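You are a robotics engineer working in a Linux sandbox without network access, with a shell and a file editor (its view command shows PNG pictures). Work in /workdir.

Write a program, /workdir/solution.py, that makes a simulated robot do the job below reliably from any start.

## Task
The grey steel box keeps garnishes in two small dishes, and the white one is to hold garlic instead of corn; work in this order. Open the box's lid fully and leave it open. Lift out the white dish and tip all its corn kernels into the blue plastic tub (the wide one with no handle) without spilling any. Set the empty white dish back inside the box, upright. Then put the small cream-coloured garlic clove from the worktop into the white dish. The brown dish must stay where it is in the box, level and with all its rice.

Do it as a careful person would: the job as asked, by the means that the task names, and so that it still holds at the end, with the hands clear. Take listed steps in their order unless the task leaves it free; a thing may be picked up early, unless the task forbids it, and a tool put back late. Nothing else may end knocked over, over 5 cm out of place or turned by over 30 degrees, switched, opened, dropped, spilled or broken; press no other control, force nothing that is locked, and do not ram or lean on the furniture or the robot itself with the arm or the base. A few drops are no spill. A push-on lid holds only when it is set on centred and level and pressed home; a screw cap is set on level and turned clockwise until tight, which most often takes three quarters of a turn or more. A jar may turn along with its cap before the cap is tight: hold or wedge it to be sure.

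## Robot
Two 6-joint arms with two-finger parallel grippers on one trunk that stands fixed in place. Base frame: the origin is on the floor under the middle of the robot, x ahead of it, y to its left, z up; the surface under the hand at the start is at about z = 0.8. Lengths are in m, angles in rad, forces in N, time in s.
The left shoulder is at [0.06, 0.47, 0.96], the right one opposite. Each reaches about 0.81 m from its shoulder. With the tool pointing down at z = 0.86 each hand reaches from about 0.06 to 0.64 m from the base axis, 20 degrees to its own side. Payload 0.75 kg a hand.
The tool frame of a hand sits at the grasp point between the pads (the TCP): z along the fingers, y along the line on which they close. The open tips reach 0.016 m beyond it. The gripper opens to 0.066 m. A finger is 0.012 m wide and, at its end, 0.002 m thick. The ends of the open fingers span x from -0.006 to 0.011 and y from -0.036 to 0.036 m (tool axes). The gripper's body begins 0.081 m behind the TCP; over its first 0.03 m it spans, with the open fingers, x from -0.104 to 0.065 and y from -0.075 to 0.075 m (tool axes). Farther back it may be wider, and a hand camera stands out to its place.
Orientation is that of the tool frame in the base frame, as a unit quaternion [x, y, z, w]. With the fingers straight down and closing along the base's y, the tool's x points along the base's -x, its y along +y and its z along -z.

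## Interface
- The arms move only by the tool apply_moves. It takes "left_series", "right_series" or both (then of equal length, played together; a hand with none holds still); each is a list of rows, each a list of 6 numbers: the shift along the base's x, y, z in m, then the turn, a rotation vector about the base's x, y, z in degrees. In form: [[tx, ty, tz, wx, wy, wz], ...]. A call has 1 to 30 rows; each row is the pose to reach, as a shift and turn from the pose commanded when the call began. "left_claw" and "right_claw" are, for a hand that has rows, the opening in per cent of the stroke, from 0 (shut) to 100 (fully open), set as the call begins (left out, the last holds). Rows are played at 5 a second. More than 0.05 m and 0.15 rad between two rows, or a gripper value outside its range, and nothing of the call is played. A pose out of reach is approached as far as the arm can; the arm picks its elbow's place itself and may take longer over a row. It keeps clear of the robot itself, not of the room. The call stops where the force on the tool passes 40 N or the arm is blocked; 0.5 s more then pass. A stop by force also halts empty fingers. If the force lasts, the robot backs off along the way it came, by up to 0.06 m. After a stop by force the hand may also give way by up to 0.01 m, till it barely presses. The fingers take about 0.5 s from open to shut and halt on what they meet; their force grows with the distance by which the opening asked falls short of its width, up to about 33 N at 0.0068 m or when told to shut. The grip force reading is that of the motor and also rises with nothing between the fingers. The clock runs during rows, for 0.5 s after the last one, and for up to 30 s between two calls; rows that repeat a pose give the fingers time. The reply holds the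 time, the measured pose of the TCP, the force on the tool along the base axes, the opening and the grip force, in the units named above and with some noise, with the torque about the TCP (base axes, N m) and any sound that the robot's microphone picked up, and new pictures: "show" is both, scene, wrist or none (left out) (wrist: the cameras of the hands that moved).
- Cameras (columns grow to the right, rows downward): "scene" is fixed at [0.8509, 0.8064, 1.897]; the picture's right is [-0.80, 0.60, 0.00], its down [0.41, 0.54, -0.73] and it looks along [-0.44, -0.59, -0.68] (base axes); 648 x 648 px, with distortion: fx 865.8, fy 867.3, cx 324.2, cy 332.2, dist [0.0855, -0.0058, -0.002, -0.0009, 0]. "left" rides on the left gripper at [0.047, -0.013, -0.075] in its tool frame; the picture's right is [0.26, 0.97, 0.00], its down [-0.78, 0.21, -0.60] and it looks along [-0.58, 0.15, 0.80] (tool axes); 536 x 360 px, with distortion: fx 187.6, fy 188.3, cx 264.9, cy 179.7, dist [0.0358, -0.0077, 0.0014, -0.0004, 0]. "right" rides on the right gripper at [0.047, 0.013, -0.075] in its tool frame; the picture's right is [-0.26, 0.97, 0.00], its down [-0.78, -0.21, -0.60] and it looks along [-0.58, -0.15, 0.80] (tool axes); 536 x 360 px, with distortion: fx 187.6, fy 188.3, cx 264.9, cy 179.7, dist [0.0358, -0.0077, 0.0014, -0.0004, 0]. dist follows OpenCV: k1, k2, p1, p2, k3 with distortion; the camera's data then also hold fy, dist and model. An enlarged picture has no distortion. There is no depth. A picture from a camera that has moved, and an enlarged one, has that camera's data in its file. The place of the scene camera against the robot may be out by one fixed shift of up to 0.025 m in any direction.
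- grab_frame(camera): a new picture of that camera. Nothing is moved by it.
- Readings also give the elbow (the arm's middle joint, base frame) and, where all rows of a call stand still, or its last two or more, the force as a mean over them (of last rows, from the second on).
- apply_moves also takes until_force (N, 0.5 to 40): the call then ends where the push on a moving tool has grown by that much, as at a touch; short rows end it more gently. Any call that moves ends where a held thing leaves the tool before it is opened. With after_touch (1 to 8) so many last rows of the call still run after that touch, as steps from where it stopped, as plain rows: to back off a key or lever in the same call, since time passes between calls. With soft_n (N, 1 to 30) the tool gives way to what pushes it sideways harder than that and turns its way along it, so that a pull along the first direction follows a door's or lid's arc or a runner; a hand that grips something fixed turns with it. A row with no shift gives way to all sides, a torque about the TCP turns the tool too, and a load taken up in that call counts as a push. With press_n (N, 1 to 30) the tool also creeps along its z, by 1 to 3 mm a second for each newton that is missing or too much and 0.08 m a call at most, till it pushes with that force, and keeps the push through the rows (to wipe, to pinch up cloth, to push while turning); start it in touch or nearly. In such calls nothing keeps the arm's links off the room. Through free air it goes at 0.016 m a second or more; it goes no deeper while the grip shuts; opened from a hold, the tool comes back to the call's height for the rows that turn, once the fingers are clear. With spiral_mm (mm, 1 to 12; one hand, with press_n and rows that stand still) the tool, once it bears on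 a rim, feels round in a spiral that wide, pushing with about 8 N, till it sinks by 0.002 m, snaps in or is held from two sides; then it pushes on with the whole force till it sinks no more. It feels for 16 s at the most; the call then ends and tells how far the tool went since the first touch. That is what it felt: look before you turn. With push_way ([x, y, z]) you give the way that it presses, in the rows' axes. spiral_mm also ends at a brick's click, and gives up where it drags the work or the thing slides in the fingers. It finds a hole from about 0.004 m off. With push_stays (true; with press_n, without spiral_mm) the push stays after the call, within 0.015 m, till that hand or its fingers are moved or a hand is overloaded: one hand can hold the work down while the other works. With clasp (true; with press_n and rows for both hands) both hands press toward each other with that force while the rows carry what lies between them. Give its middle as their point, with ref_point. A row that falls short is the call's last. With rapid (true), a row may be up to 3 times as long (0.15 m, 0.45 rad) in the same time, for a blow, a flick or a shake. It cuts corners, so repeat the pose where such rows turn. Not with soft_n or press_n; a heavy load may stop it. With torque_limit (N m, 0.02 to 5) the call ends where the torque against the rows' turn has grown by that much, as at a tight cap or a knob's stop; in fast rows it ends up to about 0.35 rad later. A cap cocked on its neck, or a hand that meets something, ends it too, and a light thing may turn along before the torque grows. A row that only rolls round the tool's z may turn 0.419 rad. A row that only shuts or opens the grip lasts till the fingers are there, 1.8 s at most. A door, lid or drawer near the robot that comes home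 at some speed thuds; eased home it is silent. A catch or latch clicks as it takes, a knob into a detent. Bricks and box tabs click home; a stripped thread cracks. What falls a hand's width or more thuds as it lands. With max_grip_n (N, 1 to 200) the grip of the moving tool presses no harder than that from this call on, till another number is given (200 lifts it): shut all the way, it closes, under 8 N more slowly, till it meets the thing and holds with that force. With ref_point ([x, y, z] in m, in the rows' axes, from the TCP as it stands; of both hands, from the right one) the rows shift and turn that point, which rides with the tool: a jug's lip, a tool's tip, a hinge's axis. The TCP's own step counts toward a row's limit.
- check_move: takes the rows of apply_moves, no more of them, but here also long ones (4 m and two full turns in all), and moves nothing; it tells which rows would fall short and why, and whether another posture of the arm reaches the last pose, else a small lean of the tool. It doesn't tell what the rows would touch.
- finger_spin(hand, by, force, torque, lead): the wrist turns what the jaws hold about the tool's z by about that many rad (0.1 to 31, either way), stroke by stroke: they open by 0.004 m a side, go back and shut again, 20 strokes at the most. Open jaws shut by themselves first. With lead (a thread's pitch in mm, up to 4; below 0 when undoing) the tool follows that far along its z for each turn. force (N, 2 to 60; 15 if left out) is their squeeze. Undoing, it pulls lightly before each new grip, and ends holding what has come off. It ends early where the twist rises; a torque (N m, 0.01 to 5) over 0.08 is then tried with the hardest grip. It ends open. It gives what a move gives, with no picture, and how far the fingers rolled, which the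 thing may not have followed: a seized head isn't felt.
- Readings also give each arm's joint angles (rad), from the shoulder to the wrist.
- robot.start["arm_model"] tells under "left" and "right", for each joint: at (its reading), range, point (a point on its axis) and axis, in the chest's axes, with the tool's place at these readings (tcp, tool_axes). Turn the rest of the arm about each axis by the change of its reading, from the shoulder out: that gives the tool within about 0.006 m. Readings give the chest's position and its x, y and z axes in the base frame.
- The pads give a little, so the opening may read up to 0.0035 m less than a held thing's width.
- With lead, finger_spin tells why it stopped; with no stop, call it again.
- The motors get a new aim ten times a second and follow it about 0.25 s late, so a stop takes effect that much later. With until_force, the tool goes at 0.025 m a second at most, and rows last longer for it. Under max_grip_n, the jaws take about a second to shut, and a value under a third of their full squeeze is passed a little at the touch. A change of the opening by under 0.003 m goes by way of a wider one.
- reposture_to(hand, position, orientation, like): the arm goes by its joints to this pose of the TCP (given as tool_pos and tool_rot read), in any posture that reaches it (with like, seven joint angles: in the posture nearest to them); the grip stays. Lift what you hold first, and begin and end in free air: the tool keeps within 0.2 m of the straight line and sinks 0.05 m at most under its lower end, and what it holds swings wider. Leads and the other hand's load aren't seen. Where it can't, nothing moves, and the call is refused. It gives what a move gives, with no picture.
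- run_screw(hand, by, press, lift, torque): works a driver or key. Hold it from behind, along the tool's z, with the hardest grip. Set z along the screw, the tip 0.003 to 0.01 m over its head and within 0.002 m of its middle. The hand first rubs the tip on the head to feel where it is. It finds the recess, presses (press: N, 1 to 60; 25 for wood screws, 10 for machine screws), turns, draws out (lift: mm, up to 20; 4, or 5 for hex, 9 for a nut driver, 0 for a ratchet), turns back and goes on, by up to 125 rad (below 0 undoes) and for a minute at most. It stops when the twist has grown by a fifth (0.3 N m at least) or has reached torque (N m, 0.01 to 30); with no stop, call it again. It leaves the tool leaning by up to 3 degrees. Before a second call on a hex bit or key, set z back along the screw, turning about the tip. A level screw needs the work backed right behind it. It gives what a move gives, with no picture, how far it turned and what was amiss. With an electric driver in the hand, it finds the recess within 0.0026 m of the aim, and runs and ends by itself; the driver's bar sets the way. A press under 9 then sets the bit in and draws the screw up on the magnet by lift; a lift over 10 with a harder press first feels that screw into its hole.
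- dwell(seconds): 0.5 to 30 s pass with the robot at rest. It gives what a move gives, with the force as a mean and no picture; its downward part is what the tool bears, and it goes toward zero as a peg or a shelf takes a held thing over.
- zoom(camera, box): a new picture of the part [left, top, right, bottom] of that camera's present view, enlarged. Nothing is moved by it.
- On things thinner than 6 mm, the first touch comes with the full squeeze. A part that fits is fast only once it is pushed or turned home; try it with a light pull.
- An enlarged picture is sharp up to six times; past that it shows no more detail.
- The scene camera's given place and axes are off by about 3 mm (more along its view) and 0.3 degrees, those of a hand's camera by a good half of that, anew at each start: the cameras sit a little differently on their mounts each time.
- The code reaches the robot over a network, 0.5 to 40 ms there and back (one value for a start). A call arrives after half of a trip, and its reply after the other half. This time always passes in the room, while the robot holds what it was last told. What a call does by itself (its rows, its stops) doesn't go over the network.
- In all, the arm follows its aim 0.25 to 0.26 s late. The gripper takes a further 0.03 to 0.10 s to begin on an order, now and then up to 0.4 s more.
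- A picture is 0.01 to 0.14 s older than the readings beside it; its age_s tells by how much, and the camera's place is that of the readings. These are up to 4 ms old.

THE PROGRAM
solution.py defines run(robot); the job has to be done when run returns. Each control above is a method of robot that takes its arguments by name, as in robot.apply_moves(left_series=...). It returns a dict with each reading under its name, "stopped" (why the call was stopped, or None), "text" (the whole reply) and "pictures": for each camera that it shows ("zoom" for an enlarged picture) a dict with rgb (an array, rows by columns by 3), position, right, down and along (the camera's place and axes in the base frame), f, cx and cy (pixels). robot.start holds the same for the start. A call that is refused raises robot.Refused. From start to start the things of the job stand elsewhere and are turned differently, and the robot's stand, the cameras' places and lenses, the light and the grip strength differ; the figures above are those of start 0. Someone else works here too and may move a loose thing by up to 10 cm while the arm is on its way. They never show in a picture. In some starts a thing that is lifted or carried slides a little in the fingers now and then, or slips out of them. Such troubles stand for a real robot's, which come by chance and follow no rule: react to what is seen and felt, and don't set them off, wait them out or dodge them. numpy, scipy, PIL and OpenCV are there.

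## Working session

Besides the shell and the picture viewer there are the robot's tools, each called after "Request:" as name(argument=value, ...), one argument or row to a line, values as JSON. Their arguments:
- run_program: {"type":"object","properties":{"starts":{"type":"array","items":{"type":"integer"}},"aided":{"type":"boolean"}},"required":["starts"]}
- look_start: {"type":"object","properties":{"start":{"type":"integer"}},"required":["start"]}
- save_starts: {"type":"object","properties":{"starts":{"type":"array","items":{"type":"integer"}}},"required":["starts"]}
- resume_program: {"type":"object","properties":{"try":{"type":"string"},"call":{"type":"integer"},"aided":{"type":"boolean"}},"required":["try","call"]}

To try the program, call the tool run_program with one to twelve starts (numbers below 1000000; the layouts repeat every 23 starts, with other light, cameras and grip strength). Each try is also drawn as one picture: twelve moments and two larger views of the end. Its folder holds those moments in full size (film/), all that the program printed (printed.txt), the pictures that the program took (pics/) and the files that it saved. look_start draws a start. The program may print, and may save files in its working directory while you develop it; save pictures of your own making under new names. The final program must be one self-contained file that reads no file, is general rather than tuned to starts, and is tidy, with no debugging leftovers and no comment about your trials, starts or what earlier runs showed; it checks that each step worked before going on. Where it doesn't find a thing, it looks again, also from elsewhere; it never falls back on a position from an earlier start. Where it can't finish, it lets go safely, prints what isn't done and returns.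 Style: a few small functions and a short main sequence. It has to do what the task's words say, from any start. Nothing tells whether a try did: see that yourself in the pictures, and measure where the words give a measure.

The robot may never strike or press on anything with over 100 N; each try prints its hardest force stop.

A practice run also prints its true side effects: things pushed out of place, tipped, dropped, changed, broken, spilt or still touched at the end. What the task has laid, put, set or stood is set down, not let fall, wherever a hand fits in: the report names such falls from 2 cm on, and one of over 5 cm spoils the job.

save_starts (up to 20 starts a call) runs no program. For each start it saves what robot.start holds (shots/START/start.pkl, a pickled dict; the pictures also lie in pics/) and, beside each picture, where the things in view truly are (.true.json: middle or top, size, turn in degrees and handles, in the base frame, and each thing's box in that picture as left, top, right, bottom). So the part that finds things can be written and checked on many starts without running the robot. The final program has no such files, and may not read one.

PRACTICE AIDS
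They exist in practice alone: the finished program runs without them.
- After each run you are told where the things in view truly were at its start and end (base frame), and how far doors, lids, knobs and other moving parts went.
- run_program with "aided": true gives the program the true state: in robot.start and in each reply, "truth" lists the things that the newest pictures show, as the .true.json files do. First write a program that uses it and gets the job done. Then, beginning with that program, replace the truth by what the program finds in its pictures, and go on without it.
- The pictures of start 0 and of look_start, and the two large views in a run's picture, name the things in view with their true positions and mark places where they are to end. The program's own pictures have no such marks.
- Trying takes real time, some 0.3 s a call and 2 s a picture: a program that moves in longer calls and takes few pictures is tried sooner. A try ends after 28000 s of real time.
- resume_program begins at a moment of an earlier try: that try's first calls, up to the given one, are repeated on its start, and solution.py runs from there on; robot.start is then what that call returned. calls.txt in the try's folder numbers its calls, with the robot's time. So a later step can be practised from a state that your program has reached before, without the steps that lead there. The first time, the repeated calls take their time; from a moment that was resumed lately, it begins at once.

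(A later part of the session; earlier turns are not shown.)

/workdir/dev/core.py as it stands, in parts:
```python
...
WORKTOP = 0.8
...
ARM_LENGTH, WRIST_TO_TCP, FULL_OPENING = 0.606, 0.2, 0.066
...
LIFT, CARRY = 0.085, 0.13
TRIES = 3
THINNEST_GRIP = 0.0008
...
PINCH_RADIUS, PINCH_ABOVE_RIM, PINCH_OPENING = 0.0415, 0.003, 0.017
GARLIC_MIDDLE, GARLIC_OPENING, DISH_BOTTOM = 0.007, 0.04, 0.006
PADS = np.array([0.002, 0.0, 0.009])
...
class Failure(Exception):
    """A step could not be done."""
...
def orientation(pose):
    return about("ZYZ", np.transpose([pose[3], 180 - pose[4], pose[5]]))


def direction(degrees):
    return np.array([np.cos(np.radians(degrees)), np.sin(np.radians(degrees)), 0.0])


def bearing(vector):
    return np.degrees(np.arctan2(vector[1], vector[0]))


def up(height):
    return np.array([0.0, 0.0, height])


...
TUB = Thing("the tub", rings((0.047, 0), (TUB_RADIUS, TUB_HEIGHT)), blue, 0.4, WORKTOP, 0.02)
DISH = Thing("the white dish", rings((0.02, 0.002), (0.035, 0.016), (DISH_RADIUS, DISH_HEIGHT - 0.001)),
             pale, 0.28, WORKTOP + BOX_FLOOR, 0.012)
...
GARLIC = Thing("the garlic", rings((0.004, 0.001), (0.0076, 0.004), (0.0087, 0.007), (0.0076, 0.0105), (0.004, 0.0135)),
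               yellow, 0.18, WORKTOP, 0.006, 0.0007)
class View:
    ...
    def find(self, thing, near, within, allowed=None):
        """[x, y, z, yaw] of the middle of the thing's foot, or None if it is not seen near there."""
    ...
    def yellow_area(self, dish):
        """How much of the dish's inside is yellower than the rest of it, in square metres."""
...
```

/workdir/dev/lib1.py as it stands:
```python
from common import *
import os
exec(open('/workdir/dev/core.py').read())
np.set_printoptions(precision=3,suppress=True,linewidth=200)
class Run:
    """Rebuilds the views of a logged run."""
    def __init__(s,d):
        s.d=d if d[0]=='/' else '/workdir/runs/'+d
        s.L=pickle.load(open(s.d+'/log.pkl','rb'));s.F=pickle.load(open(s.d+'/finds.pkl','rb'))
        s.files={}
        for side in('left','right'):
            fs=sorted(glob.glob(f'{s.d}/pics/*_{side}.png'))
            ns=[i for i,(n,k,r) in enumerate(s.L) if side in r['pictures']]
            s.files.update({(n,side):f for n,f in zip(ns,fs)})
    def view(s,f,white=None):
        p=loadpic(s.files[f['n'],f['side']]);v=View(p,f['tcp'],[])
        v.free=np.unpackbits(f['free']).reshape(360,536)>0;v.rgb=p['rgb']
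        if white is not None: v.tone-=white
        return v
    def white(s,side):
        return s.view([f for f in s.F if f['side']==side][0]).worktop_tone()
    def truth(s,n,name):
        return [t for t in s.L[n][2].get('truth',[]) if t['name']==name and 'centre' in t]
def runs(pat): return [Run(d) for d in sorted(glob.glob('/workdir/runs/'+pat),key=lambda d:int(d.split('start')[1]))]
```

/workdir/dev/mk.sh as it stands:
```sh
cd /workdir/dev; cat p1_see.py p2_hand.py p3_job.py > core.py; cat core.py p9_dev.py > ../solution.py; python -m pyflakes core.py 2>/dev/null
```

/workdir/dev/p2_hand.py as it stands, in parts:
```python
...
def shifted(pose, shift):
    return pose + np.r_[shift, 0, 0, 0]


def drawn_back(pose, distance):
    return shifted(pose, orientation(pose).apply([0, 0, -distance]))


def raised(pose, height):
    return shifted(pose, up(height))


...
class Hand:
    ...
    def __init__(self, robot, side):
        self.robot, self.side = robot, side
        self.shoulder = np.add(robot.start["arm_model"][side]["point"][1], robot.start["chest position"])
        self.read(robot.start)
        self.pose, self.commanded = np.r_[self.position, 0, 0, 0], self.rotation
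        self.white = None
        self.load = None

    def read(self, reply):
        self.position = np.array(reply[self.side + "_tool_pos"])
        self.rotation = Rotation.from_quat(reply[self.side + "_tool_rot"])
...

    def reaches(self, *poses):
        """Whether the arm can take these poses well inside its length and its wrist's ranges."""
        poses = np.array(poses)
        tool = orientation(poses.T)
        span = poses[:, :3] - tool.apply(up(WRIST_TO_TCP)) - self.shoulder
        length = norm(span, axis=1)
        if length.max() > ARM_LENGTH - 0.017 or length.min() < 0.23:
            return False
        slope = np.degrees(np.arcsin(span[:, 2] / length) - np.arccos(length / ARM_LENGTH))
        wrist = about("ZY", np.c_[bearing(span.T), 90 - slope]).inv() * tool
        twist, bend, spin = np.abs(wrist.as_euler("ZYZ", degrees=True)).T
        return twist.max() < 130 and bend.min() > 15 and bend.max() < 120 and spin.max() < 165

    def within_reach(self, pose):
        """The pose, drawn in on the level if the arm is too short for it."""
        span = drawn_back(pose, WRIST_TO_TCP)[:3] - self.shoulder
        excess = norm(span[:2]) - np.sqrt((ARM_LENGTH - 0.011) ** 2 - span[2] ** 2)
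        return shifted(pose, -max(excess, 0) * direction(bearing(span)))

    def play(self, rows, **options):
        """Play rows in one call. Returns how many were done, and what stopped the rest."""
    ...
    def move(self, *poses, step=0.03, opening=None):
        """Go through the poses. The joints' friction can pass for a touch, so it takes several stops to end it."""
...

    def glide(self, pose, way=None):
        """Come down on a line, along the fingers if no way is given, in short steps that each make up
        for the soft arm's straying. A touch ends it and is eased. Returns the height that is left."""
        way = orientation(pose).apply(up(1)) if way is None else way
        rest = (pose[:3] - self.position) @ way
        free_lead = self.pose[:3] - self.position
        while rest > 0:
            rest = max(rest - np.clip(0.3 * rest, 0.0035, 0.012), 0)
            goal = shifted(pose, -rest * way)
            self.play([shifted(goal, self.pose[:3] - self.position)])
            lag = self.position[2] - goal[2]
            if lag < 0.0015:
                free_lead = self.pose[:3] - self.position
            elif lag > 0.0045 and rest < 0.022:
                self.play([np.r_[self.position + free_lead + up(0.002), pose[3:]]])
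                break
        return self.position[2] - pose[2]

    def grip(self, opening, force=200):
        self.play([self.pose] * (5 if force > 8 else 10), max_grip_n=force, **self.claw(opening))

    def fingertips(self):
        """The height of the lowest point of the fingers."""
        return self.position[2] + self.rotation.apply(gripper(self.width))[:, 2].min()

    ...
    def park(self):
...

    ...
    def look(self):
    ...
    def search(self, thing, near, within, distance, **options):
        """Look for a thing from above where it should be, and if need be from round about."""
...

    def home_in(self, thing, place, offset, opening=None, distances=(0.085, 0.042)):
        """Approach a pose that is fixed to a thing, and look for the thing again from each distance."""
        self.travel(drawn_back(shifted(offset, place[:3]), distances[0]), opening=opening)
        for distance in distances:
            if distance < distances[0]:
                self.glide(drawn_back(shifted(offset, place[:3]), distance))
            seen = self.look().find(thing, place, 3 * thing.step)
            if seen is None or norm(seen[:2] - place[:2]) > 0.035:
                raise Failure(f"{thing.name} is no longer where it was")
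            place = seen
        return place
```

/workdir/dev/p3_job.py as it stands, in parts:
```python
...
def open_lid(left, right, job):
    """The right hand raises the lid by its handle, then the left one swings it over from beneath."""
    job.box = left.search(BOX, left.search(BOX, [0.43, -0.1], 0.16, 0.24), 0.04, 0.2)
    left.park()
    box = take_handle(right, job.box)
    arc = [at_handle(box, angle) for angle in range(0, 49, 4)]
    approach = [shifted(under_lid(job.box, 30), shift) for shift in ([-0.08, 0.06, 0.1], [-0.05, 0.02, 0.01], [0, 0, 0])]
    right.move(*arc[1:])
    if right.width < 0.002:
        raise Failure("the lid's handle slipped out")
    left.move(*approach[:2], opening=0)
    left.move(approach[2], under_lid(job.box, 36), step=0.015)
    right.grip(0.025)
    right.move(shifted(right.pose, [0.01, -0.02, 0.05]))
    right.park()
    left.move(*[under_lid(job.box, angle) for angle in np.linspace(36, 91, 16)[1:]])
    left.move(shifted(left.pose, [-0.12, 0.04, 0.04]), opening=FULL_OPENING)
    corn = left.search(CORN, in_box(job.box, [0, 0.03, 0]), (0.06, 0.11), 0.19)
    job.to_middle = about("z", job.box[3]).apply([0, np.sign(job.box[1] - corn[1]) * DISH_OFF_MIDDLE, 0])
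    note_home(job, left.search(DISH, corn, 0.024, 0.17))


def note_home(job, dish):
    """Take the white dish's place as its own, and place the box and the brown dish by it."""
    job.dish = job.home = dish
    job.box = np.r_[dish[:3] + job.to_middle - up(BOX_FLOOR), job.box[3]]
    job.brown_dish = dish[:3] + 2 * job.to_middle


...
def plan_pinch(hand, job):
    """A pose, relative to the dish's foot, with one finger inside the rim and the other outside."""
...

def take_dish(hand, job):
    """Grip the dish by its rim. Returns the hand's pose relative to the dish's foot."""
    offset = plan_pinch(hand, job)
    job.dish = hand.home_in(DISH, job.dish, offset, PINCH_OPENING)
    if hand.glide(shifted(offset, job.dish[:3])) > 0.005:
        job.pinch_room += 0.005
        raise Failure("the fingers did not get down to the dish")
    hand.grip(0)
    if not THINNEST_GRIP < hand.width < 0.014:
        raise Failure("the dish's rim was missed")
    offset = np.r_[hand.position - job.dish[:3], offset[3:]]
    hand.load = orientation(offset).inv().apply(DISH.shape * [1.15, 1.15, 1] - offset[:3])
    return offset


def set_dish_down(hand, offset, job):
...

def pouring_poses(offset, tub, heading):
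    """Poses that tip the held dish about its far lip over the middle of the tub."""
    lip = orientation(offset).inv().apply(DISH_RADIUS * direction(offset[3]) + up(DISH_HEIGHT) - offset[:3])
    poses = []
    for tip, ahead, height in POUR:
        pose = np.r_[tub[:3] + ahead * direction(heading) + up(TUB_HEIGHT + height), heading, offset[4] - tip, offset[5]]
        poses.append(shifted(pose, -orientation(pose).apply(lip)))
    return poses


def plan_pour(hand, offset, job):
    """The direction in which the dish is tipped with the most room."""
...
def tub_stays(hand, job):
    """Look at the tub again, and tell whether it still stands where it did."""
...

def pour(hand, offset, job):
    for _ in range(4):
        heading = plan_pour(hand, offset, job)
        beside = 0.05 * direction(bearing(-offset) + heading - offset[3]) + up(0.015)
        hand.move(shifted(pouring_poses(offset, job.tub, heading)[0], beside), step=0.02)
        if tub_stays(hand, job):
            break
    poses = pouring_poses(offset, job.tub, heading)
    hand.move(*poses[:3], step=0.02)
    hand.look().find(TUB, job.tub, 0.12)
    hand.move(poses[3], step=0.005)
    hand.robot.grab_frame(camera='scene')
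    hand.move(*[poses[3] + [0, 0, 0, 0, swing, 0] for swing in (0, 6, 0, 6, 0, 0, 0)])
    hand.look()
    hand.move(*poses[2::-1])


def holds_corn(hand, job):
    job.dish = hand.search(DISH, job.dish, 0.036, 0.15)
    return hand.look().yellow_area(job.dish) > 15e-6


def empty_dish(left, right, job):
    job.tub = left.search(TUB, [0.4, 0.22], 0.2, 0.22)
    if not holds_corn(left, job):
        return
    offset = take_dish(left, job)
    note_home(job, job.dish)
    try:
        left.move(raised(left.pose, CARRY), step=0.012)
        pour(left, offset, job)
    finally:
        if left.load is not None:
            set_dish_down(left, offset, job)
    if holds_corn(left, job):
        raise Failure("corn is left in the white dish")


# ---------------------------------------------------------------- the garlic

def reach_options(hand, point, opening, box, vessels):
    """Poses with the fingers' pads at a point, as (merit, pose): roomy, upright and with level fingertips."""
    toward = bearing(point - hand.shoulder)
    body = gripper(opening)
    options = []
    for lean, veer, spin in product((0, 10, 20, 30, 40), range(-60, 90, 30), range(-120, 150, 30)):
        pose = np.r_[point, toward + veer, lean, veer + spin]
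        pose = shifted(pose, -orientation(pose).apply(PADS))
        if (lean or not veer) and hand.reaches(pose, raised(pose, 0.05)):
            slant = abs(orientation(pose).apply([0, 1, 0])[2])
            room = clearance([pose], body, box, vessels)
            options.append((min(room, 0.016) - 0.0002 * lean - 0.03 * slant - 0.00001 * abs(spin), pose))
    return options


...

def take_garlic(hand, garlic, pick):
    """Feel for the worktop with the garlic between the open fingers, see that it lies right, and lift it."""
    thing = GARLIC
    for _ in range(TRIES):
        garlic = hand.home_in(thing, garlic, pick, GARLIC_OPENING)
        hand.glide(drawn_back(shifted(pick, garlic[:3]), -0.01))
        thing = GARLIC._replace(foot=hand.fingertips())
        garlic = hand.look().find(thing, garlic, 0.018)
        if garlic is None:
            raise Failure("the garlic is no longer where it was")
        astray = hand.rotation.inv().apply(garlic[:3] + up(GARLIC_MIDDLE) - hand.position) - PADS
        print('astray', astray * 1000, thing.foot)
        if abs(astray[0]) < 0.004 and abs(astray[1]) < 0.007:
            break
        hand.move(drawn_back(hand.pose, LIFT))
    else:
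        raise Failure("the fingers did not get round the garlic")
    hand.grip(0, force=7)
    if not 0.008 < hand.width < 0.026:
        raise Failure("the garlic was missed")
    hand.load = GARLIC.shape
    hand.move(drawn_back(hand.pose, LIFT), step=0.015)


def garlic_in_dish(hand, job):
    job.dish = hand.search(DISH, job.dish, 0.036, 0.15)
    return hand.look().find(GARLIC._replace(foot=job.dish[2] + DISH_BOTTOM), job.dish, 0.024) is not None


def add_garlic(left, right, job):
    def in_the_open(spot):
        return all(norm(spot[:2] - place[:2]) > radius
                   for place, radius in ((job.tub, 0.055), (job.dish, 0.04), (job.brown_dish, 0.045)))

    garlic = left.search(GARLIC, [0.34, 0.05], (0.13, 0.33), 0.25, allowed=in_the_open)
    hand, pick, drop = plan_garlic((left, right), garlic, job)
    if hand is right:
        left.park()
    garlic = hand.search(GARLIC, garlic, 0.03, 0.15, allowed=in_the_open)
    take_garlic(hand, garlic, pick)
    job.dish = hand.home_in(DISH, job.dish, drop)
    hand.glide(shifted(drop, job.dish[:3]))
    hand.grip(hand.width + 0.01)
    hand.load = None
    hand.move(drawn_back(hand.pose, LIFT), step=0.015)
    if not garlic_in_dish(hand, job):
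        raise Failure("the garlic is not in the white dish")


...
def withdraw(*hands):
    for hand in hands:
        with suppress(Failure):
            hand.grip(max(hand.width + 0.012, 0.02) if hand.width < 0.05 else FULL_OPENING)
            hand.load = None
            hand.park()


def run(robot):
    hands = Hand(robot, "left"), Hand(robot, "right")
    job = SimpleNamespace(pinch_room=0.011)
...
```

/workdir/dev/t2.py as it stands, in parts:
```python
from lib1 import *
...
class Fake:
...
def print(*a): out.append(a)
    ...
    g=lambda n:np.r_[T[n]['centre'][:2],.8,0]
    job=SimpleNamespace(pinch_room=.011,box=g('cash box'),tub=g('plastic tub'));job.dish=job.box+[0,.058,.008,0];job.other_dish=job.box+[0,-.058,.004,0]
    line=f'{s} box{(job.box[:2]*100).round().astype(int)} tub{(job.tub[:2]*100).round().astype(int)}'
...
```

View /tmp/a.png

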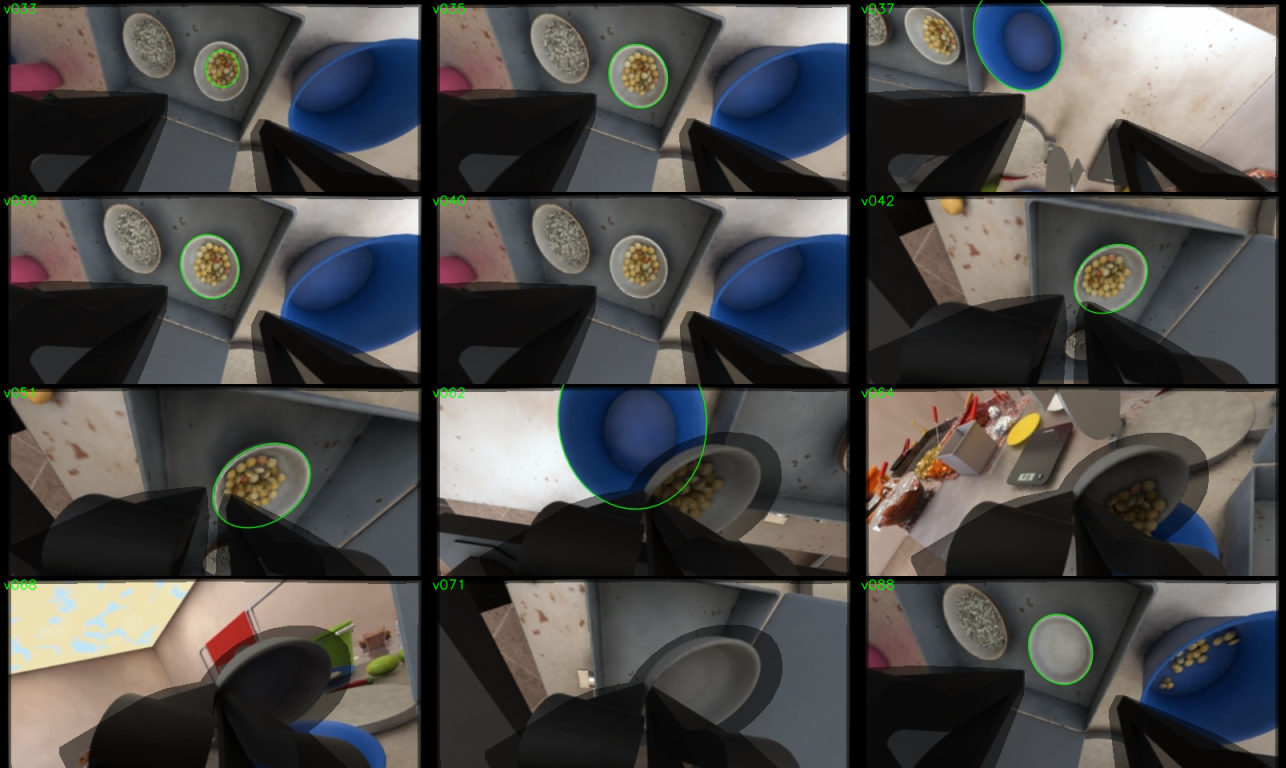

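```bash
cd /workdir/dev; cp core.py core_015.py; python - <<'E'
import re
p=open('p2_hand.py').read()
old=p[p.index("    def glide(self"):p.index("    def grip(self")]
new='''    def glide(self, pose, way=None):
        """Come down on a line, along the fingers if no way is given, in short steps that each make up
        for the soft arm's straying. A touch ends it and is eased. Returns the height that is left."""
        way = orientation(pose).apply(up(1)) if way is None else way
        free_lead, stalls = self.pose[:3] - self.position, 0
        for _ in range(25):
            rest, height = (pose[:3] - self.position) @ way, self.position[2]
            if rest < 0.001:
                break
            step = min(np.clip(0.3 * rest, 0.0035, 0.012), rest)
            self.play([shifted(pose, self.pose[:3] - self.position - (rest - step) * way)])
            if self.position[2] - height < 0.3 * step * way[2]:
                free_lead, stalls = self.pose[:3] - self.position, 0
            else:
                stalls += 1
            if stalls >= (2 if rest < 0.02 else 3):
                self.play([np.r_[self.position + free_lead + up(0.002), pose[3:]]])
                break
        return self.position[2] - pose[2]

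'''
p=p.replace(old,new)
p=p.replace('''        self.white = None
        self.load = None
''','''        self.white = None
        self.load = None
        self.taken_at = None
''')
p=p.replace('''    def fingertips(self):''','''    def hold(self, points):
        """Note that the fingers hold a thing, given by points round it in the base frame."""
        self.load = orientation(self.pose).inv().apply(points - self.position)
        self.taken_at = np.r_[self.position, self.pose[3:]]

    def release(self):
        self.grip(max(self.width + 0.01, PINCH_OPENING))
        self.load = None
        self.move(drawn_back(self.pose, LIFT), step=0.015)

    def put_back(self):
        """Set what the hand holds down where it was taken."""
        self.move(raised(self.taken_at, CARRY), raised(self.taken_at, 0.08), step=0.02)
        for _ in range(2):
            if self.glide(raised(self.taken_at, -0.003), way=up(-1)) < 0.012:
                break
        self.release()

    def fingertips(self):''')
p=p.replace("distances=(0.085, 0.042)","distances=(0.085, 0.05, 0.028)")
p=p.replace('''    def reaches(self, *poses):
        """Whether the arm can take these poses well inside its length and its wrist's ranges."""
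        poses = np.array(poses)
        tool = orientation(poses.T)
        span = poses[:, :3] - tool.apply(up(WRIST_TO_TCP)) - self.shoulder
        length = norm(span, axis=1)
        if length.max() > ARM_LENGTH - 0.017 or length.min() < 0.23:''','''    def span(self, pose):
        """The line from the shoulder to the wrist."""
        return drawn_back(pose, WRIST_TO_TCP)[:3] - self.shoulder

    def reaches(self, *poses):
        """Whether the arm can take these poses well inside its length and its wrist's ranges."""
        poses = np.array(poses)
        tool = orientation(poses.T)
        span = poses[:, :3] - tool.apply(up(WRIST_TO_TCP)) - self.shoulder
        length = norm(span, axis=1)
        if length.max() > ARM_LENGTH - 0.022 or length.min() < 0.23:''')
p=p.replace("span = drawn_back(pose, WRIST_TO_TCP)[:3] - self.shoulder\n        excess","span = self.span(pose)\n        excess")
open('p2_hand.py','w').write(p)

p=open('p3_job.py').read()
old=p[p.index("def take_dish("):p.index("def pouring_poses")]
new='''def take_dish(hand, job):
    """Grip the dish by its rim. Returns the hand's pose relative to the dish's foot."""
    offset = plan_pinch(hand, job)
    job.dish = hand.home_in(DISH, job.dish, offset, PINCH_OPENING)
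    if hand.glide(shifted(offset, job.dish[:3])) > 0.005:
        job.pinch_room += 0.005
        raise Failure("the fingers did not get down to the dish")
    hand.grip(0)
    if not THINNEST_GRIP < hand.width < 0.014:
        raise Failure("the dish's rim was missed")
    hand.hold(DISH.shape * [1.15, 1.15, 1] + job.dish[:3])
    return shifted(hand.taken_at, -job.dish[:3])


'''
p=p.replace(old,new)
old=p[p.index("def pour("):p.index("# ---------------------------------------------------------------- the garlic")]
new='''def pour(hand, offset, job):
    for _ in range(4):
        heading = plan_pour(hand, offset, job)
        beside = 0.05 * direction(bearing(-offset) + heading - offset[3]) + up(0.015)
        hand.move(shifted(pouring_poses(offset, job.tub, heading)[0], beside), step=0.02)
        if tub_stays(hand, job):
            break
    poses = pouring_poses(offset, job.tub, heading)
    hand.move(poses[0], step=0.02)
    hand.look().find(TUB, job.tub, 0.12)
    hand.move(poses[1], step=0.02)
    hand.look().find(TUB, job.tub, 0.12)
    hand.move(poses[2], step=0.02)
    hand.move(poses[3], step=0.005)
    hand.move(*[poses[3] + [0, 0, 0, 0, swing, 0] for swing in (0, 6, 0, 6, 0, 0, 0)])
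    hand.move(*poses[2::-1])


def holds_corn(hand, job):
    """Find the white dish, see that it stands upright, and tell whether there is corn in it."""
    job.dish = hand.search(DISH, job.dish, 0.048, 0.15)
    if job.dish[2] < DISH.foot - 0.013:
        raise Failure("the white dish lies upside down")
    return hand.look().yellow_area(job.dish) > 15e-6


def empty_dish(left, right, job):
    job.tub = left.search(TUB, [0.4, 0.22], 0.2, 0.22)
    if holds_corn(left, job):
        offset = take_dish(left, job)
        place_box_by_dish(job, job.dish)
        left.move(raised(left.pose, CARRY), step=0.012)
        pour(left, offset, job)
        left.put_back()
        if holds_corn(left, job):
            raise Failure("corn is left in the white dish")


'''
p=p.replace(old,new)
p=p.replace("note_home(","place_box_by_dish(").replace("job.dish = job.home = dish","job.dish = dish").replace('''"""Take the white dish's place as its own, and place the box and the brown dish by it."""''','''"""Take the white dish's place, and place the box and the brown dish by it."""''')
p=p.replace('''            options.append((min(room, 0.016) - 0.0002 * lean - 0.03 * slant - 0.00001 * abs(spin), pose))''','''            stretch = max(norm(hand.span(pose)) - 0.55, 0)
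            options.append((min(room, 0.016) - 0.0002 * lean - 0.03 * slant - 0.3 * stretch - 0.00001 * abs(spin), pose))''')
old=p[p.index("def take_garlic("):p.index("def garlic_in_dish")]
new='''def take_garlic(hand, garlic, pick):
    """Feel for the worktop with the garlic between the open fingers, see that it lies right, and lift it."""
    thing = GARLIC
    for _ in range(TRIES):
        garlic = hand.home_in(thing, garlic, pick, GARLIC_OPENING)
        hand.glide(drawn_back(shifted(pick, garlic[:3]), -0.01))
        thing = GARLIC._replace(foot=np.clip(hand.fingertips(), WORKTOP - 0.006, WORKTOP + 0.006))
        garlic = hand.look().find(thing, garlic, 0.018)
        if garlic is None:
            raise Failure("the garlic is no longer where it was")
        astray = hand.rotation.inv().apply(garlic[:3] + up(GARLIC_MIDDLE) - hand.position) - PADS
        print('astray', astray * 1000, hand.fingertips())
        if abs(astray[0]) < 0.004 and abs(astray[1]) < 0.007 and hand.fingertips() < thing.foot + 0.003:
            break
        hand.move(drawn_back(hand.pose, LIFT))
    else:
        raise Failure("the fingers did not get round the garlic")
    hand.grip(0, force=7)
    if not 0.008 < hand.width < 0.026:
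        raise Failure("the garlic was missed")
    hand.hold(GARLIC.shape + garlic[:3])
    hand.move(drawn_back(hand.pose, LIFT), step=0.015)


'''
p=p.replace(old,new)
p=p.replace('''    garlic = left.search(GARLIC, [0.34, 0.05], (0.13, 0.33), 0.25, allowed=in_the_open)
''','''    if garlic_in_dish(left, job):
        return
    garlic = left.search(GARLIC, [0.34, 0.05], (0.13, 0.33), 0.25, allowed=in_the_open)
''')
p=p.replace('''    job.dish = hand.home_in(DISH, job.dish, drop)
    hand.glide(shifted(drop, job.dish[:3]))
    hand.grip(hand.width + 0.01)
    hand.load = None
    hand.move(drawn_back(hand.pose, LIFT), step=0.015)
''','''    job.dish = hand.home_in(DISH, job.dish, drop, distances=(0.085, 0.042))
    for _ in range(2):
        if hand.glide(shifted(drop, job.dish[:3])) < 0.01:
            break
    hand.release()
''')
p=p.replace('''        with suppress(Failure):
            hand.grip(max(hand.width + 0.012, 0.02) if hand.width < 0.05 else FULL_OPENING)
            hand.load = None
            hand.park()''','''        with suppress(Failure):
            if hand.load is not None:
                hand.put_back()
        with suppress(Failure):
            if hand.width < 0.05:
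                hand.grip(max(hand.width + 0.012, 0.02))
            hand.load = None
            hand.park()''')
open('p3_job.py','w').write(p)
E
sh mk.sh; sed -i 's/job.other_dish/job.brown_dish/' t2.py; python t2.py
```

```text
0 box[ 43 -12] tub[37 18] | side 164 [-55  18  51] room 10 pour 93 30
1 box[ 43 -12] tub[34 24] | side 164 [-55  18  51] room 10 pour 80 31
2 box[ 48 -12] tub[47 13] | side 172 [-67  30  31] room 8 pour -128 26
3 box[ 43 -12] tub[40 12] | side 164 [-55  18  51] room 10 pour -140 30
4 box[43 -7] tub[39 14] | side 164 [-53  15  53] room 11 pour -141 20
5 box[ 43 -12] tub[36 22] | side 164 [-55  18  51] room 10 pour 91 31
6 box[ 43 -12] tub[44 14] | side 164 [-55  18  51] room 10 pour -136 19
7 box[43 -7] tub[31 25] | side 164 [-53  18  53] room 10 pour 67 32
8 box[ 43 -12] tub[36 15] | side 164 [-55  18  51] room 10 pour 89 31
9 box[43 -7] tub[37 23] | side 164 [-52  18  54] room 10 pour -135 22
10 box[ 43 -17] tub[45 19] | side 172 [-73  30  25] room 9 pour -120 22
11 box[43 -7] tub[40 32] | side 164 [-52  18  54] room 10 pour -121 32
12 box[ 43 -17] tub[37 18] | side 172 [-73  30  25] room 9 pour -128 30
13 box[43 -7] tub[44 16] | side 164 [-52  18  54] room 10 pour -141 15
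14 box[ 48 -12] tub[41 25] | side 172 [-67  30  31] room 8 pour -115 34
15 box[ 43 -17] tub[32 19] | side 172 [-73  30  25] room 9 pour 73 33
16 box[ 43 -12] tub[43 17] | side 164 [-55  18  51] room 10 pour -133 28
17 box[43 -7] tub[33 30] | side 164 [-52  18  54] room 10 pour 77 30
18 box[43 -7] tub[34 26] | side 164 [-52  18  54] room 10 pour 82 32
19 box[43 -7] tub[32 28] | side 164 [-52  18  54] room 10 pour 72 31
20 box[43 -2] tub[46 30] | side 164 [-64  18  42] room 11 pour -121 12
21 box[ 48 -12] tub[42 22] | side 172 [-67  30  31] room 8 pour -118 34
22 box[43 -7] tub[37 29] | side 164 [-52  18  54] room 10 pour -126 30
```

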